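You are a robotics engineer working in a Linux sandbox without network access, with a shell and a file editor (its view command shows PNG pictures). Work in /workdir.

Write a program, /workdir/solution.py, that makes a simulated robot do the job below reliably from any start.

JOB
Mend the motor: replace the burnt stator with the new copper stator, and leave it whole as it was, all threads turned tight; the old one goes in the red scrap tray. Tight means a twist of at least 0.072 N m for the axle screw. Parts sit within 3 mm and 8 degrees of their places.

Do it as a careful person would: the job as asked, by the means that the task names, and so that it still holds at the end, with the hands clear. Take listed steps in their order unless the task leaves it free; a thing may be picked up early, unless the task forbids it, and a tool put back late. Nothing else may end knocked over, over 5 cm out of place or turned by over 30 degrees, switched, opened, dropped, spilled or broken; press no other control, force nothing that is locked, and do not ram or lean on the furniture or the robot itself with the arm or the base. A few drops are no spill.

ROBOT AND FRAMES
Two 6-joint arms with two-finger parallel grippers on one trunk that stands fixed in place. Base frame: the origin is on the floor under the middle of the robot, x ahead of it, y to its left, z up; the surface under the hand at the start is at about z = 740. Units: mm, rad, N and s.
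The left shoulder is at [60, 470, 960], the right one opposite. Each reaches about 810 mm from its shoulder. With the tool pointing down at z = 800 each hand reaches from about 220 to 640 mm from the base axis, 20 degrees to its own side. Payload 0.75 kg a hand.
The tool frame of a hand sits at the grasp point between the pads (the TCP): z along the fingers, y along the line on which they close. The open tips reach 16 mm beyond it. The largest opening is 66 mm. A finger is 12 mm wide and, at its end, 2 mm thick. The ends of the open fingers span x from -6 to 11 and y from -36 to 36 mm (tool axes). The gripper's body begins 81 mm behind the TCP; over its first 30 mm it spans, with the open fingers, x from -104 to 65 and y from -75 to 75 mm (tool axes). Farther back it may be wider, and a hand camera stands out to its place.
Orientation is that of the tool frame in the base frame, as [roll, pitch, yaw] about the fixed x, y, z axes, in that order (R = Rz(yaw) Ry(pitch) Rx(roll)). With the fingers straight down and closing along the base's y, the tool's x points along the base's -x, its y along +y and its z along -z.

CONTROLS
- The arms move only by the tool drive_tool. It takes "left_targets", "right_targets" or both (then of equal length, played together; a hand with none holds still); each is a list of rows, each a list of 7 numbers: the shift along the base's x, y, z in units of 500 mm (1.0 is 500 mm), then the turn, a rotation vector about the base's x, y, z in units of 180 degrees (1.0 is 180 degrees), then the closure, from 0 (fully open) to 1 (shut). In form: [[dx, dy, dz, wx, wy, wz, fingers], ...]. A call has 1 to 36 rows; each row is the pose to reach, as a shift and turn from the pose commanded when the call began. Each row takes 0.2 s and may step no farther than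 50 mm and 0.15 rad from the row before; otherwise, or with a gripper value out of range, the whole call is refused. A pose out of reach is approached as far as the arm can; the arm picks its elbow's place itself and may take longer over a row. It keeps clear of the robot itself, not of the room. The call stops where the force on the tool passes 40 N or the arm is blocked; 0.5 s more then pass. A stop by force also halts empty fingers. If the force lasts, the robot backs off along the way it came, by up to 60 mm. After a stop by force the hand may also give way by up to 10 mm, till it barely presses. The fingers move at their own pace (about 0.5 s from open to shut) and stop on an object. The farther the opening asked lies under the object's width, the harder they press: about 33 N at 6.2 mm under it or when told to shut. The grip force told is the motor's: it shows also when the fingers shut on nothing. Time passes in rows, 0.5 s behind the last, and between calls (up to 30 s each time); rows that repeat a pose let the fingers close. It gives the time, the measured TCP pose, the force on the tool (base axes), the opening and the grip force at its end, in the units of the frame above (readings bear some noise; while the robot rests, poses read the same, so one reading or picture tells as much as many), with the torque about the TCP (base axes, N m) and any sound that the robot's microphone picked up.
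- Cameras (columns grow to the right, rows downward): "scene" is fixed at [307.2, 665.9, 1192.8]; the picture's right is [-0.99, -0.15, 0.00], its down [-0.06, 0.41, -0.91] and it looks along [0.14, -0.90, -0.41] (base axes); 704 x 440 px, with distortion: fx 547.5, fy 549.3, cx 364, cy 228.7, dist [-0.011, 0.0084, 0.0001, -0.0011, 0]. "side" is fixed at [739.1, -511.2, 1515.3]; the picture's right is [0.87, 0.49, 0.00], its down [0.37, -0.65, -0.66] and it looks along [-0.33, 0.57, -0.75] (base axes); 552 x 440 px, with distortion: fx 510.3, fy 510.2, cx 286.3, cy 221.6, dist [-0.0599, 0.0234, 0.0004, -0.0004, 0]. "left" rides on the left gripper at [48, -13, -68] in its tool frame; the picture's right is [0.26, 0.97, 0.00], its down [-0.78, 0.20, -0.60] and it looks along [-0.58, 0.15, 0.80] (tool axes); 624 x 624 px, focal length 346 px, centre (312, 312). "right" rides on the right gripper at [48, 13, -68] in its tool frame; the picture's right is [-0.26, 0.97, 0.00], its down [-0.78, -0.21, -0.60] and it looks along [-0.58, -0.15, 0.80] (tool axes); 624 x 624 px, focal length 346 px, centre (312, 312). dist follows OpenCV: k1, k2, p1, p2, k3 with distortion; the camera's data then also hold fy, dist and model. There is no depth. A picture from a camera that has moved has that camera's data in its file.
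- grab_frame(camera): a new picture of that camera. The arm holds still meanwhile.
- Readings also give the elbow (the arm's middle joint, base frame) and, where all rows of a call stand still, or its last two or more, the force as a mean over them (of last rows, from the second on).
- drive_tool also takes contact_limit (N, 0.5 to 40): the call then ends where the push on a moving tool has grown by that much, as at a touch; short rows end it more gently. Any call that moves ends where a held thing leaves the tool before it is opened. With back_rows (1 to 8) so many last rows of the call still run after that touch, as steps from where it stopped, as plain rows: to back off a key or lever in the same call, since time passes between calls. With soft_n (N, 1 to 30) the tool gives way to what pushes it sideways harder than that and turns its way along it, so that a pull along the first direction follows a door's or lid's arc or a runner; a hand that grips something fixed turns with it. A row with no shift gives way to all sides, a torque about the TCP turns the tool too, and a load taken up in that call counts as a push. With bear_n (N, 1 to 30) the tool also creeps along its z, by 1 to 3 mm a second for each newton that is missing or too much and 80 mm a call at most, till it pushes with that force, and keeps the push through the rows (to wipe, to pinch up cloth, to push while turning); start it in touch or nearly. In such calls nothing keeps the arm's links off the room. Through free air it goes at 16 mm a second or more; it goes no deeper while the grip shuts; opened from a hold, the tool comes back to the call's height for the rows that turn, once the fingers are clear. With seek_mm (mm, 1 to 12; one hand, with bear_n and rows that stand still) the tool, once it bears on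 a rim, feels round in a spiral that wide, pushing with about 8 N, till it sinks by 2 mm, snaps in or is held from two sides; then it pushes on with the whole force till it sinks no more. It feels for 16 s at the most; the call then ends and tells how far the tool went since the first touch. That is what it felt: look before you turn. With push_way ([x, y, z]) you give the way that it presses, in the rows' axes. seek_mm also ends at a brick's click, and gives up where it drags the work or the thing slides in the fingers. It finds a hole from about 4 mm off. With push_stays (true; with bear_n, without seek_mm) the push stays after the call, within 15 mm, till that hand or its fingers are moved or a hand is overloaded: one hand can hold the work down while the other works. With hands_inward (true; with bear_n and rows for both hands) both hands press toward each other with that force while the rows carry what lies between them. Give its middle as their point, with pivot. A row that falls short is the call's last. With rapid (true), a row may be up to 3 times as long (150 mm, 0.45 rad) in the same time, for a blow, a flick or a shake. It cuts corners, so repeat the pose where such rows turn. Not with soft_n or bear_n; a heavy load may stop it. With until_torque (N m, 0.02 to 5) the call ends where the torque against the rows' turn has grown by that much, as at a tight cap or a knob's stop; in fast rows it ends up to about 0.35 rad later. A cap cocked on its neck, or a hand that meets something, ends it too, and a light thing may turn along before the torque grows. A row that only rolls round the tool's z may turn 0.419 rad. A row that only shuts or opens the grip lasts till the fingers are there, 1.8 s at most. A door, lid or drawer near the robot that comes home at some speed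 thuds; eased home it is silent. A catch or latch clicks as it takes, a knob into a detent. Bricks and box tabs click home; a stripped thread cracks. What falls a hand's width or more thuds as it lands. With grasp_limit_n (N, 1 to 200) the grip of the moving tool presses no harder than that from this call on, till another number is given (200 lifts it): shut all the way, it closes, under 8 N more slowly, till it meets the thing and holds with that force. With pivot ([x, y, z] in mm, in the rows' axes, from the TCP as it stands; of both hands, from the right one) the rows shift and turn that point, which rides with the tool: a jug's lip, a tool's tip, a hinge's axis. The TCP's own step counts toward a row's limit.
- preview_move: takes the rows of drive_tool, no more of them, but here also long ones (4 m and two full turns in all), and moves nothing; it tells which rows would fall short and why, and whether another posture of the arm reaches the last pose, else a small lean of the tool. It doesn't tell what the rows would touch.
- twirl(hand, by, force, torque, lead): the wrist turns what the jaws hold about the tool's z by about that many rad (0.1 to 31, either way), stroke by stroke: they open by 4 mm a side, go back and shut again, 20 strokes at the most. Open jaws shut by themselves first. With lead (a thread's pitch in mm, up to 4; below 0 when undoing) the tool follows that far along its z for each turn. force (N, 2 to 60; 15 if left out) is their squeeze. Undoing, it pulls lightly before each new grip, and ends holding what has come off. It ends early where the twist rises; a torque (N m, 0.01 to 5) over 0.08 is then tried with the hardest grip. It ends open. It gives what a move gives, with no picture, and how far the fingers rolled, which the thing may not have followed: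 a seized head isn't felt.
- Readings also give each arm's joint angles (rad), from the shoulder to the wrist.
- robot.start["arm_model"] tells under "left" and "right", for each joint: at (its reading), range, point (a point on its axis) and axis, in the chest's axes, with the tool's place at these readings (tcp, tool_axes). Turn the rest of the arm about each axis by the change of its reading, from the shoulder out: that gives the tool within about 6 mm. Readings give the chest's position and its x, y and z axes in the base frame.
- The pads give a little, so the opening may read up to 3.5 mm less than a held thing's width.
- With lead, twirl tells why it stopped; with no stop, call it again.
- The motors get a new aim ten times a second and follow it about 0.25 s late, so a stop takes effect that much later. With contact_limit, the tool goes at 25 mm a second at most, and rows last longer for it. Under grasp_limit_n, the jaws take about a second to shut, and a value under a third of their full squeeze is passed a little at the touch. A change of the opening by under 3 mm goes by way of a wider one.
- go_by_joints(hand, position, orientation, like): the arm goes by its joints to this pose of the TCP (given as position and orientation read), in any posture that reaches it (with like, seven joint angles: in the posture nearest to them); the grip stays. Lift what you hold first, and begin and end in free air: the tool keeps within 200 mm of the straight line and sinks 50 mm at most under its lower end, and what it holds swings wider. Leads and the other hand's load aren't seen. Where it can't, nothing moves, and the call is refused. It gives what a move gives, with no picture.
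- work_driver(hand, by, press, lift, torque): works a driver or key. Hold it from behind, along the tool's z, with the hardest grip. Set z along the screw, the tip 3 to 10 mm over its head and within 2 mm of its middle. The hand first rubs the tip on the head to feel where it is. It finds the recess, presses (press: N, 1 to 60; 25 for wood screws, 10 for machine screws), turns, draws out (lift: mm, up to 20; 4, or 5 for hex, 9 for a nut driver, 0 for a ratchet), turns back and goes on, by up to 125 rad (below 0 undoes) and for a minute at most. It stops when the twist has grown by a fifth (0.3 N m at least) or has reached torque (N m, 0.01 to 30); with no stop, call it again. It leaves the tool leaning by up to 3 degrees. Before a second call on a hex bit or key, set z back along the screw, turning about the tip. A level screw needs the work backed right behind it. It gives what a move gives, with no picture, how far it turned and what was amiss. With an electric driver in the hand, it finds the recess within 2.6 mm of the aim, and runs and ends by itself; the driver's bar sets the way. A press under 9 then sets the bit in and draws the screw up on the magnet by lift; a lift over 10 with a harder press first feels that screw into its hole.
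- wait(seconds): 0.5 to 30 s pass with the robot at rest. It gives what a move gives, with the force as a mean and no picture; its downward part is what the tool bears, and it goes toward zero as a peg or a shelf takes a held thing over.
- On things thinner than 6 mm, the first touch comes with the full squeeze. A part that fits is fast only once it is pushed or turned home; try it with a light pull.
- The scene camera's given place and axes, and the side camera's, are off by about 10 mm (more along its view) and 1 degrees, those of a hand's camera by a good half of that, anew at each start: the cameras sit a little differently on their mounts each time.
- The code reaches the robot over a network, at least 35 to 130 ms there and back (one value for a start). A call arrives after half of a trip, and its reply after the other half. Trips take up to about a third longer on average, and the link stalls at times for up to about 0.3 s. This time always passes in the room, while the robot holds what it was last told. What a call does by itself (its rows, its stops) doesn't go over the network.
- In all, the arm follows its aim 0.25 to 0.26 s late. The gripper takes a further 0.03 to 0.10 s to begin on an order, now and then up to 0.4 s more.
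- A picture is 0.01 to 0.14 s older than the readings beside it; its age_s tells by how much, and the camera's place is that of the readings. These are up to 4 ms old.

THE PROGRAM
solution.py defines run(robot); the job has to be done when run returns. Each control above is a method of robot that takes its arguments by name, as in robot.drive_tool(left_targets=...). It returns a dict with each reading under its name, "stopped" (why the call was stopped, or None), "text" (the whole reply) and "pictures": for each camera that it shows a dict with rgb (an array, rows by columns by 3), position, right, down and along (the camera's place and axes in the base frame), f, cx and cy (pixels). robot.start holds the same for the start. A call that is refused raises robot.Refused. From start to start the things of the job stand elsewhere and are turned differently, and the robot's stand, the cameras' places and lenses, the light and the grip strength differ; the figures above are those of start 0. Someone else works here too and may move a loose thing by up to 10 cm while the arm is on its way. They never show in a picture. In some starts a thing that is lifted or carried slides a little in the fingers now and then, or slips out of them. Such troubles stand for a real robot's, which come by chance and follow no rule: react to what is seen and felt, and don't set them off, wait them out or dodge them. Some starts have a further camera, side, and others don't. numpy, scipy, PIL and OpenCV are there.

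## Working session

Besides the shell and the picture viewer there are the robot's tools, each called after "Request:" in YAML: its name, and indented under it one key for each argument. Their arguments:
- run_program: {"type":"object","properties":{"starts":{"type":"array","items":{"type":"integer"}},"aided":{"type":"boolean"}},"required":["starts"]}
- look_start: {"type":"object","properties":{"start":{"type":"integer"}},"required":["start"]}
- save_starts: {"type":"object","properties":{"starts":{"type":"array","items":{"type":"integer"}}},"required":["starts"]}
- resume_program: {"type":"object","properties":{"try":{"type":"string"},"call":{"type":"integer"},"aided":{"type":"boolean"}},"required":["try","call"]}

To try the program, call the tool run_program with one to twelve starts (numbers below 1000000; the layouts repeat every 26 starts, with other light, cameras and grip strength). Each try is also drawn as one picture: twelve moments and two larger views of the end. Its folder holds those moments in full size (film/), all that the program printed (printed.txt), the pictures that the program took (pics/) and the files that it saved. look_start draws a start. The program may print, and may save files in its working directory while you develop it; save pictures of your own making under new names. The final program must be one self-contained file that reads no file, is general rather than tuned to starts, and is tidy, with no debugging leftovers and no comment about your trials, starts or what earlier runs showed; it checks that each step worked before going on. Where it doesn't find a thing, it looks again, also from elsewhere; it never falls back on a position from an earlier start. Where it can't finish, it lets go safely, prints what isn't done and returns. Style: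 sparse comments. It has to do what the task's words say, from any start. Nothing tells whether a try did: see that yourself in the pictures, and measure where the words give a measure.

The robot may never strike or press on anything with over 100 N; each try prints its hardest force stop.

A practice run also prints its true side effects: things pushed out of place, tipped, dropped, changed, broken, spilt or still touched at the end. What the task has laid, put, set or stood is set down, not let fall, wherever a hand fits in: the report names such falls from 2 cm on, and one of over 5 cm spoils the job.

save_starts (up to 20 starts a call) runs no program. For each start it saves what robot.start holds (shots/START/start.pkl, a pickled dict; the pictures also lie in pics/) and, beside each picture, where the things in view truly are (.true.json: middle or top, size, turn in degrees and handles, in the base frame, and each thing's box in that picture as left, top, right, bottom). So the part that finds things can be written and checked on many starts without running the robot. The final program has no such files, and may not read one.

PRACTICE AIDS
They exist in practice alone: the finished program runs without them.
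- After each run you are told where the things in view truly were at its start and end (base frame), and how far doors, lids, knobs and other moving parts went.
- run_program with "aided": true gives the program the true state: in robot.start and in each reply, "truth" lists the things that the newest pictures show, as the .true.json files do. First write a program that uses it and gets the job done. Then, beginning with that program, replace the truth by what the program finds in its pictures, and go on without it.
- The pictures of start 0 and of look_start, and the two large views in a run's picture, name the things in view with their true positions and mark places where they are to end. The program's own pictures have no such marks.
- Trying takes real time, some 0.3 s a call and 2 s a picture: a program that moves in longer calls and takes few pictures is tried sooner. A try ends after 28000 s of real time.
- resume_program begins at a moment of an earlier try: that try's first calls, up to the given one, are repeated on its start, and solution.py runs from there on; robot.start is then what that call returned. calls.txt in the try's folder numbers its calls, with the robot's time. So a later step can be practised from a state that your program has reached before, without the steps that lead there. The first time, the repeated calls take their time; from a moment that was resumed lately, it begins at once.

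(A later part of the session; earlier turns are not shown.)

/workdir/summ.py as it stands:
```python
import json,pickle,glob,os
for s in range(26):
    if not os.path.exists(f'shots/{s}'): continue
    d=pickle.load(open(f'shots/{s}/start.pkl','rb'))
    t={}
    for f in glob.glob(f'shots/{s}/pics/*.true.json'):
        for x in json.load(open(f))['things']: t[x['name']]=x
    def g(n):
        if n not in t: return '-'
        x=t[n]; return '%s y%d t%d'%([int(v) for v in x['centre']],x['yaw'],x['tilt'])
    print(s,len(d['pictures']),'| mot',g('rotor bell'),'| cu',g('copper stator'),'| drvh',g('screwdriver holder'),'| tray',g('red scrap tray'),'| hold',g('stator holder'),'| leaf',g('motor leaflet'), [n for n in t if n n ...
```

View /workdir/m.png

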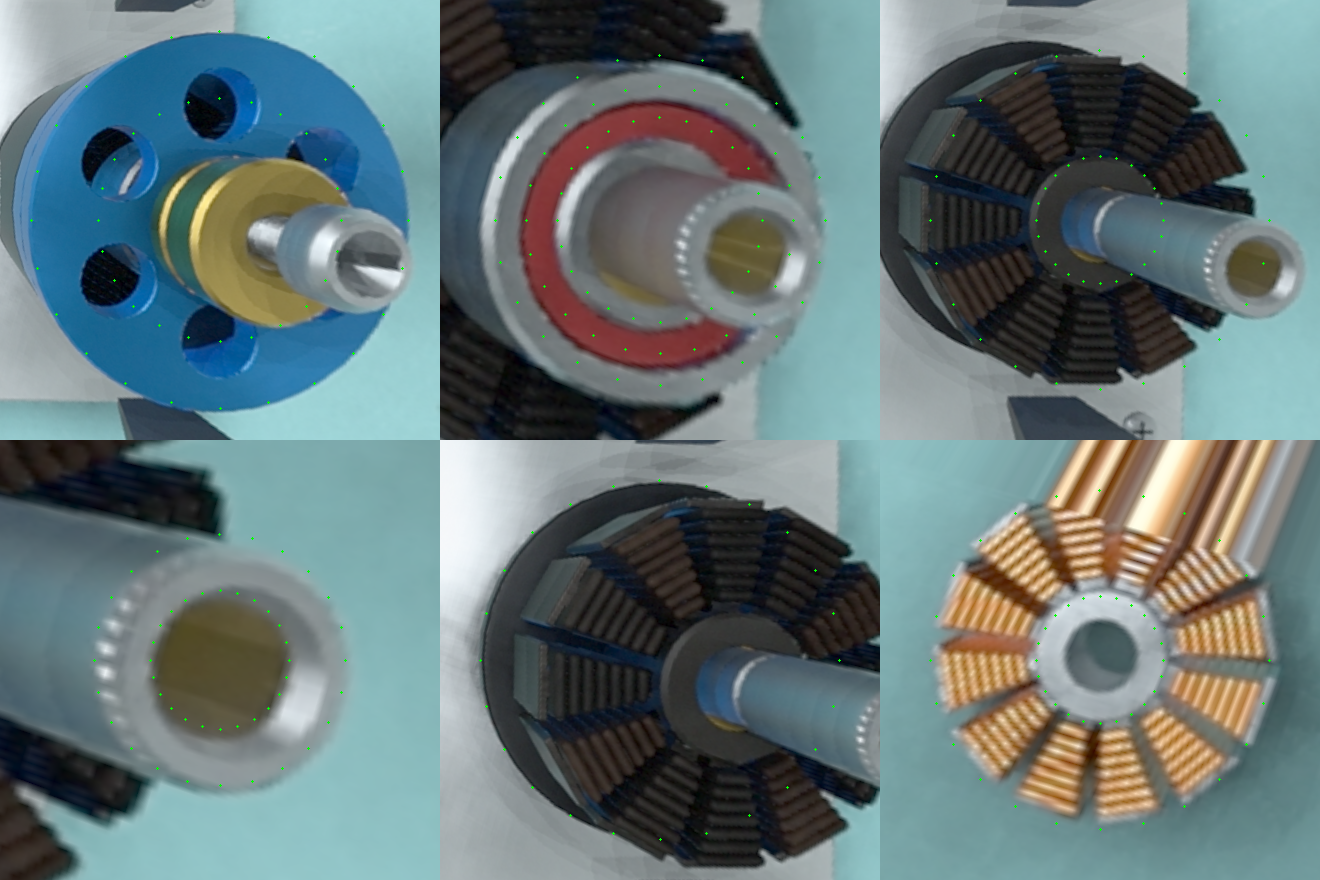

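```bash
cd /workdir; ls; wc -l src/*.py dbg.py x_common.py; cat b.sh o.sh; cat src/a_geom.py
```

```text
__pycache__
b.sh
base.py
dbg.py
dev
e1.py
e10.py
e11.py
e12.py
e13.py
e14.py
e15.py
e16.py
e17.py
e18.py
e19.py
e2.py
e20.py
e3.py
e4.py
e5.py
e6.py
e7.py
e8.py
e9.py
kin_part.py
m.png
mont.py
o.sh
pics
runs
shots
solution.py
src
start0
summ.py
x_common.py
   96 src/a_geom.py
  190 src/b_edges.py
  149 src/c_arm.py
   48 src/d_motor.py
   30 dbg.py
   45 x_common.py
  558 total
#!/bin/bash
cd /workdir; cat src/*.py dbg.py x_common.py $1 > solution.py; python3 -m py_compile solution.py
#!/bin/bash
cat $(ls -d /workdir/runs/* | tail -1)/out.txt | cut -c1-${1:-240}
"""Replace the burnt stator of the lift motor: strip the axle, swap the stator, rebuild, tighten."""
import cv2
import numpy as np
from scipy.ndimage import gaussian_filter1d
from scipy.spatial.transform import Rotation

UP = np.array([0., 0., 1.])
DOWN = np.diag([-1., 1., -1.])
JOINTS = [0, 1, 3, 4, 5, 6]


class Trouble(Exception):
    pass


def vec(*v):
    return np.array(v, float)


def norm(v):
    return float(np.linalg.norm(v))


def unit(v):
    return v / (np.linalg.norm(v, axis=-1, keepdims=True) + 1e-12)


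def rot(v):
    return Rotation.from_rotvec(v).as_matrix()


def rotvec(R):
    return Rotation.from_matrix(R).as_rotvec()


def spin(angle):
    return rot([0, 0, angle])


def orthonormal(R):
    u, _, v = np.linalg.svd(R)
    return u @ v


def between(a, b):
    """The least turn that takes direction a to b."""
    axis = np.cross(a, b)
    return unit(axis) * np.arctan2(norm(axis), a @ b)


def wrap(a, period=2 * np.pi):
    return (a + period / 2) % period - period / 2


def facing(yaw, lean=0.):
    """Tool axes with the fingers down, the camera looking toward yaw and the tips swung that way by lean."""
    return spin(yaw) @ rot([0, -lean, 0]) @ DOWN


class Chain:
    def __init__(self, model, chest):
        self.at = np.array(model['at'])[JOINTS]
        self.limits = np.array(model['range'])[JOINTS]
        self.points = np.array(model['point'])[JOINTS] + chest
        self.axes = unit(np.array(model['axis'])[JOINTS])
        self.tcp = np.array(model['tcp']) + chest
        self.R = orthonormal(np.array(model['tool_axes']).T)
        self.shoulder = self.points[1]
        self.span = norm(self.points[2] - self.shoulder) + norm(self.points[4] - self.points[2])
        self.hand = norm(self.tcp - self.points[4])

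    def forward(self, q):
        R, t, axes, points = np.eye(3), np.zeros(3), [], []
        turns = Rotation.from_rotvec(self.axes * (q - self.at)[:, None]).as_matrix()
        for axis, point, Q in zip(self.axes, self.points, turns):
            axes.append(R @ axis)
            points.append(R @ point + t)
            t = t + R @ (point - Q @ point)
            R = R @ Q
        p = R @ self.tcp + t
        return p, R @ self.R, np.vstack([np.cross(axes, p - np.array(points)).T, np.transpose(axes)])

    def inverse(self, p, R, q):
        q = np.array(q, float)
        for _ in range(40):
            p0, R0, J = self.forward(q)
            step = np.linalg.lstsq(J, np.r_[p - p0, rotvec(R @ R0.T)], rcond=None)[0]
            q += step / max(1, np.abs(step).max() / .3)
            q[2] = max(q[2], .3)
            if np.abs(step).max() < 1e-6:
                break
        return q

    def slack(self, p, R):
        """How much farther the wrist could go from the shoulder at this tool pose."""
        return self.span - norm(p - self.hand * R[:, 2] - self.shoulder)
```

```bash
cd /workdir; cat src/b_edges.py src/c_arm.py
```

```text
def sample(image, p):
    p = np.asarray(p, np.float32)
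    flat = p.reshape(-1, p.shape[-2], 2)
    out = cv2.remap(image, flat[..., 0], flat[..., 1], cv2.INTER_LINEAR, borderMode=cv2.BORDER_REPLICATE)
    return out.reshape(p.shape[:-1] + image.shape[2:])


class Shot:
    """A picture with the place (t) and axes (R) of its camera; covered marks what the hand hides."""

    def __init__(self, picture, R=None, t=None):
        self.rgb = np.asarray(picture['rgb'])[..., :3]
        self.image = self.rgb.astype(np.float32)
        self.f = vec(picture['f'], picture.get('fy', picture['f']))
        self.c = vec(picture['cx'], picture['cy']) - .5
        self.R = orthonormal(np.stack([picture[k] for k in ('right', 'down', 'along')], 1)) if R is None else R
        self.t = np.array(picture['position'], float) if t is None else t
        self.covered = np.zeros(self.rgb.shape[:2], np.uint8)
        self.cache = {}

    def project(self, P):
        X = (P - self.t) @ self.R
        return X[..., :2] / np.maximum(X[..., 2:], 1) * self.f + self.c

    def ray(self, p):
        u = (np.asarray(p, float) - self.c) / self.f
        return np.concatenate([u, np.ones_like(u[..., :1])], -1) @ self.R.T

    def drop(self, p, z):
        d = self.ray(p)
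        return self.t + d * ((z - self.t[2]) / np.minimum(d[..., 2:], -1e-3))

    def sees(self, p, margin=5):
        h, w = self.covered.shape
        i = np.clip(np.rint(p), 0, [w - 1, h - 1]).astype(int)
        return (p > margin).all(-1) & (p < [w - margin, h - margin]).all(-1) & (self.covered[i[..., 1], i[..., 0]] == 0)

    def across(self, P, T):
        """Image points and outward normals of edge points P that run anticlockwise along T."""
        p = self.project(P)
        d = unit(self.project(P + .01 * T) - p)
        return p, np.stack([-d[..., 1], d[..., 0]], -1)

    def slopes(self):
        if 'slopes' not in self.cache:
            g = cv2.GaussianBlur(np.sqrt(self.image + 8), (0, 0), 1.3)
            self.cache['slopes'] = [cv2.Sobel(g, cv2.CV_32F, a, 1 - a, scale=.125) for a in (1, 0)]
        return self.cache['slopes']

    def contrast(self, p, n):
        gx, gy = self.slopes()
        return np.linalg.norm(sample(gx, p) * n[..., :1] + sample(gy, p) * n[..., 1:], axis=-1)

    def edges(self, p, n, reach):
        """Offset along n and strength of the sharpest edge near each p."""
        s = np.arange(-reach - 3, reach + 3.01, .5)
        profile = sample(self.image, p[:, None] + s[:, None] * n[:, None])
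        d = 2 * np.linalg.norm(gaussian_filter1d(profile, 1.6, axis=1, order=1), axis=2)
        peak = (d[:, 6:-6] >= d[:, 5:-7]) & (d[:, 6:-6] >= d[:, 7:-5])
        rank = np.where(peak, np.sqrt(d[:, 6:-6]) / (1 + .5 * (s[6:-6] / reach) ** 2), 0)
        i, k = np.arange(len(p)), rank.argmax(1) + 6
        bend = np.minimum(d[i, k - 1] - 2 * d[i, k] + d[i, k + 1], -1e-6)
        return s[k] + np.clip(.25 * (d[i, k - 1] - d[i, k + 1]) / bend, -.5, .5), d[i, k] * peak.any(1)


class Fit:
    def __init__(self, R, t, share, count, information):
        self.R, self.t, self.share, self.count, self.information = R, t, share, count, information


def fit_outline(shot, outline, R, t, prior, reaches=(4, 2.5, 1.5, 1.5), centre=None):
    """Pose (R, t) that lays outline(camera place in the thing's frame) on the picture's edges.

    prior holds the standard deviations of shift and turn about centre (the first guess if left out)."""
    R0, t0 = (R, t) if centre is None else centre
    stiff = np.diag(1 / np.asarray(prior, float) ** 2) if np.ndim(prior) == 1 else prior
    share, count, information = 0., 0, np.zeros((6, 6))
    for reach in reaches:
        P, T = outline((shot.t - t) @ R)
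        p, n = shot.across(P @ R.T + t, T @ R.T)
        seen = shot.sees(p)
        if seen.sum() < 8:
            return Fit(R, t, 0., 0, np.zeros((6, 6)))
        P, p, n = P[seen], p[seen], n[seen]
        offset, strength = shot.edges(p, n, reach)
        goal, found = p + offset[:, None] * n, strength > 2
        for scale in (reach / 2, reach / 3, reach / 4, reach / 4):
            W = P @ R.T + t
            X = (W - shot.t) @ shot.R
            e = ((X[:, :2] / X[:, 2:] * shot.f + shot.c - goal) * n).sum(1)
            m = n * shot.f / X[:, 2:]
            g = np.c_[m, -(m * X[:, :2]).sum(1) / X[:, 2]] @ shot.R.T
            A = np.c_[g, np.cross(W - t, g)]
            weight = found / (1 + (e / scale) ** 2) ** 1.5 * min(1, 25 / len(e)) / scale ** 2
            information = A.T @ (A * weight[:, None])
            x = -np.linalg.solve(information + stiff, A.T @ (weight * e) + stiff @ np.r_[t - t0, rotvec(R @ R0.T)])
            R, t = rot(x[3:]) @ R, t + x[:3]
        good = found & (np.abs(e) < .9)
        share, count = good.mean(), int(good.sum())
    return Fit(R, t, share, count, information)


def best_shift(shot, outline, R, t, shifts):
    """Of the given shifts of a thing, the one that shows most contrast along its outline."""
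    P, T = outline((shot.t - t) @ R)
    every = max(1, len(P) // 90)
    p, n = shot.across((P[::every] @ R.T + t)[None] + shifts[:, None], (T[::every] @ R.T)[None])
    seen = shot.sees(p)
    score = (np.tanh(shot.contrast(p, n) / .5) * seen).sum(1) / (seen.sum(1) + .15 * p.shape[1])
    return t + shifts[score.argmax()], score.max()


def grid(half, step):
    axes = [np.arange(-np.floor(h / step), np.floor(h / step) + .5) * step for h in half]
    return np.stack(np.meshgrid(*axes, indexing='ij'), -1).reshape(-1, len(half))


def ring(radius, z, count=72):
    a = np.linspace(0, 2 * np.pi, count, endpoint=False)
    return np.c_[radius * np.cos(a), radius * np.sin(a), z + 0 * a], np.c_[-np.sin(a), np.cos(a), 0 * a]


def frame(a, b, z, count=30):
    corners = np.array([[a, -b, z], [a, b, z], [-a, b, z], [-a, -b, z]])
    sides = np.roll(corners, -1, 0) - corners
    P = corners[:, None] + np.linspace(.04, .96, count)[:, None] * sides[:, None]
    return P.reshape(-1, 3), np.repeat(unit(sides), count, 0)


def turned_away(edge, eye):
    """Edge points whose side wall the eye can't see, so that they lie on the silhouette."""
    P, T = edge
    return (np.cross(T, UP) * (eye - P)).sum(1) < 0


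def behind(P, eye, radius, low, high, axis=(0, 0)):
    """Points that an upright cylinder hides from an eye above them."""
    start = np.maximum(low, P[:, 2])
    slant = (eye - P)[:, :2] / np.maximum(eye[2] - P[:, 2:], 1)
    a = P[:, :2] - axis + slant * (start - P[:, 2])[:, None]
    d = slant * (high - start)[:, None]
    s = np.clip(-(a * d).sum(1) / ((d * d).sum(1) + 1e-9), 0, 1)
    return (start < high) & (np.linalg.norm(a + s[:, None] * d, axis=1) < radius)


def only(edge, keep):
    return edge[0][keep], edge[1][keep]


def joined(*edges):
    return np.vstack([e[0] for e in edges]), np.vstack([e[1] for e in edges])


# The three straight edges of a fingertip, in tool axes from its pad's plane.
FINGER = np.array([[[10.5, 7.36, 4.], [8.1, 2.01, 16.15]],
                   [[8.1, 0., 16.15], [-1.6, -.13, 15.84]],
                   [[-1.6, -.13, 15.84], [-5.9, 1.08, 4.05]]])
TIP = 16.


def finger_outline(width):
    edges = []
    for side in (-1, 1):
        for (a, b), s in zip(FINGER, (np.linspace(-.8, .9, 24), np.linspace(.15, .85, 8), np.linspace(.1, 1.8, 24))):
            P = (a + s[:, None] * (b - a) + [0, width / 2, 0]) * [1, side, 1]
            edges.append((P, np.tile(unit(b - a) * [side, 1, side], (len(s), 1))))
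    return joined(*edges)


def find_mount(picture, R, t, width):
    """Place of a hand camera in its tool frame, from the outline of the dark fingers."""
    shot, outline = Shot(picture, R, t), finger_outline(width)
    light = cv2.GaussianBlur(np.log(shot.image.max(2) + 10), (0, 0), 2)
    shifts = (grid((13, 13, 18), 1.5) * [1, 1, 1.5]) @ R.T
    p, n = shot.across(outline[0][None, ::2] + shifts[:, None], outline[1][None, ::2])
    score = np.clip(sample(light, p + 5 * n) - sample(light, p - 5 * n), -1, 1).mean(1)
    fit = fit_outline(shot, lambda eye: outline, np.eye(3), shifts[score.argmax()], [30] * 3 + [.03] * 3, (7, 4, 2, 1.5, 1.5))
    return fit.R.T @ R, fit.R.T @ (t - fit.t), fit.share


def cover_fingers(shot, p, R, width):
    for side in (-1, 1):
        a, b, c = FINGER[0], FINGER[1], FINGER[2]
        corners = np.array([a[1], b[0], b[1], c[0] + 5.2 * (c[1] - c[0]), a[1] + 5.2 * (a[0] - a[1]), [24, 30, -44]])
        points = shot.project(((corners + [0, width / 2, 0]) * [1, side, 1]) @ R.T + p)
        hull = cv2.convexHull(np.rint(points).astype(np.int32))
        cv2.fillConvexPoly(shot.covered, hull, 1)
        cv2.polylines(shot.covered, [hull], True, 1, 9)


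# Per joint, rad: half the play that friction leaves about the command, and the sag under the arm's weight.
PLAY = vec(2.5, 14, 6, 4, 5, 4) / 1000
SAG = vec(0, -20, -12, 0, 3, 0) / 1000
RUN_UP = vec(6, 12, 10, 12, 12, 12) / 1000
OPEN = 66.


class Arm:
    """One arm, in true coordinates: readings corrected by the joint offsets that the pictures reveal."""

    def __init__(self, robot, hand, state):
        self.robot, self.hand, self.state = robot, hand, state
        self.chain = Chain(robot.start['arm_model'][hand], np.array(robot.start['chest position']))
        self.offsets, self.sag, self.heading = np.zeros(6), SAG.copy(), np.zeros(6)
        self.aim = self.q
        self.closure = 0.
        nominal = Shot(robot.start['pictures'][hand])
        p, R = self.read_pose()
        self.given_mount = self.mount = (R.T @ nominal.R, R.T @ (nominal.t - p))

    def reading(self, name):
        return self.state[f'{self.hand}_{name}']

    def read_pose(self):
        return np.array(self.reading('position'), float), Rotation.from_euler('xyz', self.reading('orientation')).as_matrix()

    @property
    def q(self):
        return self.chain.inverse(*self.read_pose(), np.array(self.reading('joint angles'))[JOINTS])

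    @property
    def pose(self):
        return self.chain.forward(self.q + self.offsets)[:2]

    @property
    def p(self):
        return self.pose[0]

    @property
    def R(self):
        return self.pose[1]

    @property
    def width(self):
        return self.reading('gripper_width')

    def joints_for(self, p, R, near=None):
        return self.chain.inverse(p, R, (self.q if near is None else near) + self.offsets) - self.offsets

    def note(self, reply):
        self.state.update({k: v for k, v in reply.items() if k.startswith(('left_', 'right_')) or k == 't'})
        return reply

    def jump(self, p, R):
        """Go to a pose by the joints, which also makes the commanded pose known exactly."""
        aim = self.joints_for(p, R) + self.sag
        p, R, _ = self.chain.forward(aim)
        self.note(self.robot.go_by_joints(hand=self.hand, position=p.tolist(), like=np.insert(aim, 2, 0).tolist(),
                                          orientation=Rotation.from_matrix(R).as_euler('xyz').tolist()))
        self.aim = aim

    def play(self, aims, closures=None, **options):
        """Send joint aims as rows of drive_tool; a step that is too long for a row is split."""
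        closures = [self.closure] * len(aims) if closures is None else closures
        steps, last = [], self.aim
        for aim, closure in zip(aims, closures):
            (p0, R0, _), (p1, R1, _) = self.chain.forward(last), self.chain.forward(aim)
            if np.abs(aim - last)[:5].max() < 1e-9:
                parts = int(abs(aim[5] - last[5]) / .415) + 1
            else:
                parts = int(max(norm(p1 - p0) / 46, norm(rotvec(R1 @ R0.T)) / .14, np.abs(aim - last).max() / .4)) + 1
            steps += [(last + (aim - last) * i / parts, closure) for i in range(1, parts + 1)]
            last = aim
        while steps:
            (p0, R0, _), rows = self.chain.forward(self.aim), []
            for aim, closure in steps[:36]:
                p, R, _ = self.chain.forward(aim)
                rows.append([*((p - p0) / 500).tolist(), *(rotvec(R @ R0.T) / np.pi).tolist(), float(closure)])
            reply = self.note(self.robot.drive_tool(**{self.hand + '_targets': rows}, **options))
            self.aim, self.closure, steps = aim, closure, steps[36:]
            if reply['stopped']:
                self.aim = self.q + self.sag
                break
        return reply

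    def line(self, p0, R0, p, R, step):
        """Joint angles along the straight line between two poses, both ends included."""
        turn = rotvec(R @ R0.T)
        count = int(max(norm(p - p0) / step, norm(turn) / .13)) + 1
        qs = [self.joints_for(p0, R0)]
        for s in np.arange(1, count + 1) / count:
            qs.append(self.joints_for(p0 + s * (p - p0), rot(s * turn) @ R0, qs[-1]))
        return qs

    def lead(self, qs):
        """Aims that take the joints through these angles in spite of sag and friction."""
        aims = []
        for before, q in zip(qs, qs[1:]):
            self.heading = np.where(np.abs(q - before) > 4e-4, np.sign(q - before), self.heading)
            aims.append(q + self.sag + self.heading * PLAY)
        return aims

    def learn(self, q, gain, moved=True):
        self.sag = self.sag + gain * np.clip(q - self.q, -.03, .03) * moved

    def move(self, p, R=None, step=42., **options):
        qs = self.line(*self.pose, np.array(p, float), self.R if R is None else R, step)
        return self.play(self.lead(qs), **options)

    def shift(self, d, step=42., **options):
        return self.move(self.p + d, step=step, **options)

    def land(self, p, R, side=.5, height=1., tries=6, rise=12.):
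        """Come down on a pose till it is met; friction repeats only when each joint arrives the same way."""
        goal = self.joints_for(p, R)
        back = self.joints_for(p + rise * UP, R, goal) - goal
        back = np.where(np.abs(back) > RUN_UP / 2, np.sign(back), 1) * np.maximum(np.abs(back), RUN_UP)
        for i in range(tries):
            qs = self.line(*self.pose, p + rise * UP, R, 42)[:-1] + [goal + back * s for s in (1, 1, .6, .25, 0)]
            self.play(self.lead(qs))
            self.learn(goal, (.8, .6, .5)[min(i, 2)])
            miss = self.p - p
            if norm(miss[:2]) < side and abs(miss[2]) < height:
                return True
        return False

    def grip(self, width, **options):
        return self.play([self.aim], [float(np.clip(1 - width / OPEN, 0, 1))], **options)

    def roll(self, angle, **options):
        return self.play([np.r_[self.aim[:5], angle]], **options)

    def calibrate_camera(self, picture):
        R, t, share = find_mount(picture, *self.given_mount, self.width)
        if share > .85:
            self.mount = (R, t)
        return share > .85

    def picture(self):
        return self.robot.grab_frame(camera=self.hand)['pictures'][self.hand]

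    def look(self, picture=None):
        p, R = self.pose
        shot = Shot(picture or self.picture(), R @ self.mount[0], p + R @ self.mount[1])
        shot.q = self.q
        cover_fingers(shot, p, R, self.width)
        return shot
```

```bash
cd /workdir; cat src/d_motor.py dbg.py x_common.py dev/common.py dev/sheet.py
```

```text
PLATE = (44.1, 59.)


def plate_outline(eye, top=71.):
    edge = frame(*PLATE, 0)
    return only(edge, turned_away(edge, eye) & ~behind(edge[0], eye, 26.5, 18, top))


def whole_motor_outline(eye):
    bell, washer = ring(24.05, 58), ring(8.8, 67.1, 36)
    return joined(plate_outline(eye), only(bell, turned_away(bell, eye) & ~behind(bell[0], eye, 9.5, 58, 71)),
                  only(washer, turned_away(washer, eye) & ~behind(washer[0], eye, 5, 67, 71)))


class Survey:
    """Joint offsets of one arm and the motor's place, from that arm's views of the motor."""

    def __init__(self, arm, R, t):
        self.arm, self.R, self.t, self.views = arm, R, t, []

    def add(self, shot, fit):
        p, R = self.arm.chain.forward(shot.q + self.arm.offsets)[:2]
        noise = np.diag(vec(.4, .4, .5, .002, .002, .003) ** 2)
        weight = np.linalg.inv(np.linalg.inv(fit.information + np.diag(vec(1, 1, 1, 100, 100, 100) * 1e-3)) + noise)
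        self.views.append((shot.q, R.T @ fit.R, R.T @ (fit.t - p), weight))
        for _ in range(3):
            H = np.diag(np.r_[[1 / .04 ** 2] * 6, 1e-6, 1e-6, 1 / 3 ** 2, 1e-3])
            b = H @ np.r_[self.arm.offsets, 0, 0, self.t[2] - 750, 0]
            for q, R_seen, t_seen, weight in self.views:
                p, R, J = self.arm.chain.forward(q + self.arm.offsets)
                e = np.r_[p + R @ t_seen - self.t, rotvec(R @ R_seen @ self.R.T)]
                A = np.c_[J, -np.eye(6)[:, [0, 1, 2, 5]]]
                A[:3, :6] += np.cross(J[3:].T, R @ t_seen).T
                H, b = H + A.T @ weight @ A, b + A.T @ weight @ e
            x = -np.linalg.solve(H, b)
            self.arm.offsets = self.arm.offsets + x[:6]
            self.t, self.R = self.t + x[6:9], spin(x[9]) @ self.R


def acquire(shot, R, t):
    best = None
    for turn in (-.12, -.06, 0, .06, .12):
        t1, score = best_shift(shot, whole_motor_outline, spin(turn) @ R, t, grid((30, 30, 0), 1.5))
        if best is None or score > best[0]:
            best = score, spin(turn) @ R, t1
    return fit_outline(shot, whole_motor_outline, best[1], best[2], [20, 20, 20, .1, .1, .1], (10, 7, 5, 3, 2, 1.5, 1.5))

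import pickle
np.set_printoptions(precision=2, suppress=True, linewidth=170)
LOG = []
class Spy:
    def __init__(s, robot):
        s.r = robot; s.start = robot.start; s.Refused = robot.Refused; s.truth = robot.start.get('truth'); s.n = 0; s.quiet = False
    def __getattr__(s, name):
        f = getattr(s.r, name)
        def g(**k):
            r = f(**k); s.n += 1
            if r.get('truth'): s.truth = r['truth']
            extra = [l for l in r['text'].split('\n') if not l.startswith(('left_', 'right_', 'chest', 't:', 'taken', 'right joints', 'left joints'))]
            if (extra or r['stopped']) and not s.quiet: print('  #%d %s' % (s.n, name), {a: b for a, b in k.items() if 'targets' not in a}, r['stopped'], extra)
            return r
        return g
    def thing(s, name):
        for t in s.truth or []:
            if t['name'] == name: return t
    def show(s, *names):
        for n in names:
            t = s.thing(n); print('   TRUE', n, t and (t['centre'], t['yaw'], t['tilt']))
def keep(shot, tag, **k):
    LOG.append(dict(tag=tag, rgb=shot.rgb, R=shot.R, t=shot.t, covered=np.packbits(shot.covered), **k))
def dump():
    pickle.dump(LOG, open('log.pkl', 'wb'))
import builtins, time
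_f = open('out.txt', 'w')
def print(*a, **k):
    builtins.print(*a, **k, file=_f, flush=True)
import os, sys, types
_G = globals()
def _reg():
    m = types.ModuleType(_G['__name__']); m.__dict__.update(_G); sys.modules[_G['__name__']] = m
HIST = []
_play = Arm.play
def _p(self, aims, closures=None, **o):
    r = _play(self, aims, closures, **o)
    HIST.append((self.hand, self.aim.copy(), self.q, np.r_[self.reading('contact_force'), self.reading('torque')], self.heading.copy(), self.sag.copy(), self.state['t']))
    return r
Arm.play = _p
_land = Arm.land
def _l(self, p, R, **k):
    t = self.state['t']; n = len(HIST); r = _land(self, p, R, **k); print('   land', r, len(HIST) - n, 'miss', self.p - p, np.degrees(rotvec(self.R @ R.T)), 'sag', (self.sag * 1000).round(0), '%.1fs' % (self.state['t'] - t)); return r
Arm.land = _l
def save(robot, tag, *objs):
    _reg()
    for o in objs:
        if hasattr(o, 'robot'): o.robot = None
    pickle.dump((robot.n, objs), open('state_%s.pkl' % tag, 'wb')); print('SAVED', tag, 'call', robot.n)
    for o in objs:
        if hasattr(o, 'robot'): o.robot = robot
def load(robot, path):
    _reg(); robot = Spy(robot); robot.n, objs = pickle.load(open(path, 'rb'))
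    for o in objs:
        if hasattr(o, 'robot'): o.robot = robot
    return (robot, *objs)
def setup(robot):
    robot = Spy(robot); state = {k: v for k, v in robot.start.items() if k.startswith(('left_', 'right_'))}
    a, l = Arm(robot, 'right', state), Arm(robot, 'left', state)
    print(a.calibrate_camera(robot.start['pictures']['right']), l.calibrate_camera(robot.start['pictures']['left']))
    l.jump(vec(330, 330, 1000), facing(0))
    m = np.array(robot.thing('rotor bell')['centre']); m[2] = 750
    S = Survey(a, np.eye(3), m)
    a.jump(np.r_[a.p[:2], 1000], facing(0))
    for i, (d, yaw, lean) in enumerate((([-50, -30, 200], 0, .1), ([-90, -40, 150], .3, .25), ([-20, -30, 160], -.5, -.05), ([-10, 0, 115], 0, 0))):
        a.move(S.t + d, facing(yaw, lean)); s = a.look()
        f = acquire(s, S.R, S.t); print('view', f.share, f.count, f.t - S.t, np.degrees(rotvec(f.R @ S.R.T)))
        S.add(s, f); print('   ', S.t, np.degrees(a.offsets))
    return robot, a, l, S
def check(a, S, outline, tag=''):
    s = a.look(); f = fit_outline(s, outline, S.R, S.t, [1.5, 1.5, 1.5, .003, .003, .01]); keep(s, tag, mt=f.t, mR=f.R, p=a.p, Rt=a.R, w=a.width)
    print('check', tag, '%.2f' % f.share, f.count, f.t - S.t, np.degrees(rotvec(f.R @ S.R.T)), 'tcp', a.p - f.t, 'F', a.reading('contact_force')); return f
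def finish():
    dump(); pickle.dump(HIST, open('hist.pkl', 'wb'))
import glob,pickle,sys,json,os
import numpy as np
for f in sorted(glob.glob('/workdir/src/*.py')): exec(compile(open(f).read(),f,'exec'))
np.set_printoptions(precision=2,suppress=True,linewidth=170)
def start(n): return pickle.load(open('/workdir/shots/%d/start.pkl'%n,'rb'))
def chain(n,hand='right'):
    d=start(n); return Chain(d['arm_model'][hand],np.array(d['chest position']))
def truth(n):
    t={}
    for f in glob.glob('/workdir/shots/%d/pics/*.true.json'%n):
        for x in json.load(open(f))['things']: t[x['name']]=x
    return t
def log(run): return pickle.load(open(glob.glob('/workdir/runs/'+run+'*')[0]+'/log.pkl','rb'))
def shot_of(d):
    rgb=d['rgb'] if 'rgb' in d else cv2.imdecode(d['png'],1)
    s=Shot(dict(rgb=rgb,f=345.6,cx=312,cy=312),d['R'],d['t']); s.covered=np.unpackbits(d['covered']).reshape(624,624); return s
import sys,pickle,glob,numpy as np,cv2
# sheet.py run cols scale x0,y0,x1,y1 indices...
run=sys.argv[1]; run=sorted(glob.glob('/workdir/runs/*'))[-1] if run=='-' else glob.glob('/workdir/runs/'+run+'*')[0]
L=pickle.load(open(run+'/log.pkl','rb'));cols=int(sys.argv[2]);sc=float(sys.argv[3]);x0,y0,x1,y1=map(int,sys.argv[4].split(','))
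idx=[]
for a in sys.argv[5:]:
    if a.lstrip('-').isdigit(): idx.append(int(a))
    elif ':' in a: idx+=list(range(len(L)))[slice(*[int(v) if v else None for v in a.split(':')])]
    else: idx+=[i for i,d in enumerate(L) if a in d['tag']]
ims=[]
for i in idx or range(len(L)):
    rgb=L[i]['rgb'] if 'rgb' in L[i] else cv2.imdecode(L[i]['png'],1)
    im=(255*(rgb[y0:y1,x0:x1]/255.)**.65).astype(np.uint8);im=cv2.resize(im,None,fx=sc,fy=sc,interpolation=cv2.INTER_CUBIC if sc>1 else cv2.INTER_AREA)
    for u in L[i].get('marks',[]): cv2.circle(im,tuple(np.round((u-[x0,y0]+.5)*sc-.5).astype(int).tolist()),1 if sc>=2 else 0,(255,0,0),-1)
    cv2.putText(im,'%d %s'%(i,L[i]['tag']),(3,14),0,.5,(255,255,0),1);ims.append(im)
while len(ims)%cols: ims.append(ims[0]*0)
cv2.imwrite('/workdir/m.png',np.vstack([np.hstack(ims[i:i+cols]) for i in range(0,len(ims),cols)])[...,::-1])
```

```bash
cd /workdir; python3 summ.py; cat e13.py; echo ------; cat e14.py; echo -----; cat e15.py; ls runs
```

```text
0 4 | mot [515, -150, 792] y-90 t0 | cu [549, -199, 759] y110 t0 | drvh [397, -406, 768] y-129 t0 | tray [397, 100, 756] y-106 t0 | hold [530, 65, 749] y-90 t0 | leaf - []
1 4 | mot [465, -150, 792] y-90 t0 | cu [356, -189, 749] y160 t0 | drvh [389, -303, 768] y-113 t0 | tray [340, 75, 756] y-105 t0 | hold [480, 65, 749] y-90 t0 | leaf [764, -214, 873] y-79 t0 []
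2 4 | mot [465, -50, 792] y-90 t0 | cu [527, -3, 754] y79 t16 | drvh [405, -256, 768] y-61 t0 | tray [350, 138, 756] y-114 t0 | hold [480, 165, 749] y-90 t0 | leaf [730, -150, 873] y-102 t0 []
3 4 | mot [415, -150, 792] y-90 t0 | cu [378, -125, 759] y11 t0 | drvh [379, -358, 768] y-128 t0 | tray [321, -13, 756] y-86 t0 | hold [430, 65, 749] y-90 t0 | leaf [674, -211, 873] y-97 t0 []
4 4 | mot [515, -200, 792] y-90 t0 | cu [389, -235, 749] y-105 t0 | drvh [506, -399, 768] y-123 t0 | tray [396, 90, 756] y-111 t0 | hold [530, 15, 749] y-90 t0 | leaf [760, -281, 873] y-74 t0 []
5 4 | mot [515, -100, 792] y-90 t0 | cu [475, -102, 759] y-109 t0 | drvh [428, -205, 768] y-54 t0 | tray [381, 55, 756] y-81 t0 | hold [530, 115, 749] y-90 t0 | leaf - []
6 4 | mot [515, -100, 792] y-90 t0 | cu [540, -235, 749] y57 t0 | drvh [597, -371, 768] y-66 t0 | tray [412, 165, 756] y-80 t0 | hold [530, 115, 749] y-90 t0 | leaf - []
7 4 | mot [465, -150, 792] y-90 t0 | cu [399, -210, 749] y122 t0 | drvh [526, -352, 768] y-72 t0 | tray [364, 79, 756] y-71 t0 | hold [480, 65, 749] y-90 t0 | leaf [724, -210, 873] y-80 t0 []
8 4 | mot [565, -200, 792] y-90 t0 | cu [567, -31, 755] y7 t18 | drvh [576, -355, 768] y-91 t0 | tray [450, -39, 756] y-104 t0 | hold [587, 19, 749] y-79 t0 | leaf [740, -70, 873] y-90 t0 []
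9 4 | mot [465, -100, 792] y-90 t0 | cu [328, -88, 749] y-114 t0 | drvh [461, -299, 768] y-90 t0 | tray [318, 121, 756] y-87 t0 | hold [480, 115, 749] y-90 t0 | leaf - []
10 4 | mot [465, -100, 792] y-90 t0 | cu [590, -126, 749] y10 t0 | drvh [366, -273, 768] y-80 t0 | tray [347, 217, 756] y-57 t0 | hold [480, 115, 749] y-90 t0 | leaf - []
11 4 | mot [515, -150, 792] y-90 t0 | cu [588, -191, 749] y131 t0 | drvh [424, -290, 768] y-54 t0 | tray [364, 58, 756] y-101 t0 | hold [530, 65, 749] y-90 t0 | leaf - []
12 4 | mot [465, -100, 792] y-90 t0 | cu [403, -77, 754] y91 t16 | drvh [555, -258, 768] y-82 t0 | tray [335, 96, 756] y-77 t0 | hold [480, 115, 749] y-90 t0 | leaf - []
13 4 | mot [465, -100, 792] y-90 t0 | cu [364, -11, 749] y-157 t0 | drvh [347, -320, 768] y-110 t0 | tray [348, 138, 756] y-56 t0 | hold [480, 115, 749] y-90 t0 | leaf [707, -120, 873] y-71 t0 []
14 4 | mot [465, -100, 792] y-90 t0 | cu [483, 187, 749] y150 t0 | drvh [389, -356, 768] y-82 t0 | tray [358, 172, 756] y-95 t0 | hold [480, 115, 749] y-90 t0 | leaf [666, -51, 873] y-94 t0 []
15 4 | mot [465, -50, 792] y-90 t0 | cu [355, 87, 749] y31 t0 | drvh [547, -226, 768] y-95 t0 | tray [324, 247, 756] y-113 t0 | hold [480, 165, 749] y-90 t0 | leaf [737, 10, 873] y-97 t0 []
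16 4 | mot [465, -200, 792] y-90 t0 | cu [366, -80, 755] y167 t18 | drvh [525, -414, 768] y-71 t0 | tray [342, 69, 756] y-110 t0 | hold [414, -70, 749] y-100 t0 | leaf - []
17 4 | mot [465, -100, 792] y-90 t0 | cu [590, -57, 749] y78 t0 | drvh [564, -290, 768] y-63 t0 | tray [334, -69, 756] y64 t0 | hold [480, 115, 749] y-90 t0 | leaf - []
18 4 | mot [515, -200, 792] y-90 t0 | cu [451, -152, 754] y6 t15 | drvh [401, -434, 768] y-52 t0 | tray [390, 112, 756] y-96 t0 | hold [530, 15, 749] y-90 t0 | leaf - []
19 4 | mot [465, -100, 792] y-90 t0 | cu [549, -135, 749] y111 t0 | drvh [475, -281, 768] y-75 t0 | tray [351, 99, 756] y-78 t0 | hold [480, 115, 749] y-90 t0 | leaf [750, -175, 873] y-105 t0 []
20 4 | mot [465, -200, 792] y-90 t0 | cu [370, -54, 757] y-50 t26 | drvh [504, -430, 768] y-50 t0 | tray [369, 118, 756] y-72 t0 | hold [381, -92, 749] y-56 t0 | leaf [692, -116, 873] y-86 t0 []
21 4 | mot [415, -50, 792] y-90 t0 | cu [519, -136, 749] y5 t0 | drvh [420, -331, 768] y-120 t0 | tray [318, 127, 756] y-94 t0 | hold [430, 165, 749] y-90 t0 | leaf [708, 43, 873] y-76 t0 []
22 4 | mot [515, -150, 792] y-90 t0 | cu [549, -42, 749] y8 t0 | drvh [533, -343, 768] y-68 t0 | tray [370, 38, 756] y-110 t0 | hold [530, 65, 749] y-90 t0 | leaf [809, -215, 873] y-92 t0 []
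23 4 | mot [515, -100, 792] y-90 t0 | cu [410, 202, 749] y-146 t0 | drvh [568, -348, 768] y-80 t0 | tray [359, 47, 756] y-100 t0 | hold [530, 115, 749] y-90 t0 | leaf - []
24 4 | mot [465, -50, 792] y-90 t0 | cu [524, 73, 749] y111 t0 | drvh [458, -227, 768] y-103 t0 | tray [338, 225, 756] y-71 t0 | hold [480, 165, 749] y-90 t0 | leaf - []
25 4 | mot [515, -200, 792] y-90 t0 | cu [606, -170, 749] y34 t0 | drvh [397, -450, 768] y-68 t0 | tray [370, -14, 756] y-98 t0 | hold [530, 15, 749] y-90 t0 | leaf - []
def run(robot):
    try: main(robot)
    finally: finish()
def main(robot):
    robot, a, l, S = load(robot, '/workdir/runs/012_start1/state_s8.pkl')
    c = S.t + [.4, -.2, -.8]
    def snap(tag):
        s = a.look(); keep(s, tag, p=a.p, Rt=a.R, w=a.width, mt=S.t, mR=S.R, truth=robot.truth); t = robot.thing('axle screw'); print('snap', tag, t['centre'], t['yaw'], t['tilt'])
    def still():
        a.play([a.aim] * 4); return np.array([a.reading('torque')[2], 1000 * (a.aim[5] - a.q[5])])
    a.grip(22); a.move(c + [0, 0, 100]); a.roll(-2.9); R0 = a.R; R0 = rot(between(R0[:, 2], -UP)) @ R0
    p = c + [0, 0, 85] - 1.5 * R0[:, 0]; a.land(p, R0); q = a.joints_for(p, R0)
    for i in range(9):
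        a.play([np.r_[(q + a.sag)[:5], -2.9]]); snap('s%d' % i)
        a.grip(0, grasp_limit_n=8); print(i, 'w', a.width, a.reading('finger_force'), 'miss', a.p - p, a.state['t'])
        T = []
        for j6 in (0, 2.9):
            a.roll(j6); T.append(still())
        print('     T', *T, 'miss', a.p - p)
        a.grip(22); a.roll(-2.9); a.learn(q, .5, vec(1, 1, 1, 1, 1, 0))
    snap('seated'); save(robot, 'seated', a, l, S, p, R0)
    for force in (8, 12, 18, 25, 200):
        a.play([np.r_[(q + a.sag)[:5], -2.9]])
        a.grip(0, grasp_limit_n=force); print('force', force, 'w', a.width, a.reading('finger_force'), 'miss', a.p - p)
        for d in (.03, .06, .1, .15, .2, .3, .5, .8):
            a.roll(-2.9 + d); print('     ', d, still())
        a.grip(22); snap('f%d' % force)
------
def run(robot):
    try: main(robot)
    finally: finish()
def main(robot):
    robot, a, l, S, p, R0 = load(robot, '/workdir/runs/017_start1/state_seated.pkl')
    c = S.t + [.4, -.2, -.8]
    def snap(tag):
        s = a.look(); keep(s, tag, p=a.p, Rt=a.R, w=a.width, mt=S.t, mR=S.R, truth=robot.truth); t = robot.thing('axle screw'); print('snap', tag, t['centre'], t['yaw'], t['tilt'])
    def still():
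        r = a.note(robot.wait(seconds=2)); return np.array([a.reading('torque')[2], 1000 * (a.aim[5] - a.q[5])])
    a.grip(24, grasp_limit_n=200); a.sag = vec(0, -21, -7, 1, 2, -1) / 1000; a.jump(c + [0, 0, 110], R0)
    p = c + [0, 0, 85] - 3 * R0[:, 0]; a.land(p, R0); snap('a'); a.grip(13)
    for z in (1, 2, 3, 4, 5):
        a.move(p - [0, 0, z], R0); print('down', z, a.p - p, a.reading('contact_force'))
    snap('b'); print([still() for _ in range(5)])
    a.grip(0); print('w', a.width, a.reading('finger_force'), a.p - p); snap('c'); j0 = a.aim[5]
    for d in np.arange(1, 25) * .07:
        r = a.roll(j0 + d); s = still(); t = robot.thing('axle screw'); print('  %.2f' % d, s, a.p - p, a.width, t['yaw'], robot.thing('brass cup washer')['yaw'])
        if r['stopped']: break
    snap('d'); a.grip(22); snap('e')
-----
def run(robot):
    try: main(robot)
    finally: finish()
def main(robot):
    robot, a, l, S, p, R0 = load(robot, '/workdir/runs/017_start1/state_seated.pkl')
    c = S.t + [.4, -.2, -.8]
    def yaw(): return robot.thing('axle screw')['yaw'], robot.thing('brass cup washer')['yaw'], robot.thing('axle screw')['centre'][2]
    def snap(tag):
        s = a.look(); keep(s, tag, p=a.p, Rt=a.R, w=a.width, mt=S.t, mR=S.R, truth=robot.truth)
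    a.grip(24, grasp_limit_n=200)
    def seat(R, x):
        a.grip(24); a.sag = vec(0, -21, -7, 1, 2, -1) / 1000; a.jump(c + [0, 0, 108], R)
        p = c + [0, 0, 85] - x * R[:, 0]; a.land(p, R, side=.7); a.grip(14); a.move(p - [0, 0, 3], R); snap('seat'); return p
    R = facing(2.2)
    p = seat(R, 2); print('start', yaw(), a.p - p, a.q[5])
    for T, step in ((.03, .05), (.05, .05), (.07, .05), (.09, .05), (.09, .15), (.12, .15)):
        a.grip(0); j0 = a.q[5]; y0 = yaw()
        r = a.play([a.aim + [0, 0, 0, 0, 0, step * i] for i in range(1, int(.9 / step) + 1)], until_torque=T)
        print('T', T, step, 'rolled %.0f' % np.degrees(a.q[5] - j0), y0, yaw(), a.p - p, a.width, a.reading('torque')[2]); snap('T')
        p = seat(R, 2)
    for T in (.1, .15):
        r = a.note(robot.twirl(hand='right', by=2, force=33, torque=T, lead=.8)); print('twirl', T, yaw(), a.p - p, r['t']); snap('tw')
        a.closure = 1 - a.width / 66; a.aim = a.q + a.sag; a.shift([0, 0, 15]); p = seat(R, 3)
003_start1
004_start1
005_start1
005_start21
005_start4
006_start1
006_start4
007_start1
008_start14
008_start5
009_start1
010_start1
011_start1
012_start1
013_start1
014_start1
015_start1
016_start1
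017_start1
018_start1
019_start1
020_start1
021_start1
022_start1
023_start1
024_start1
025_start1
```

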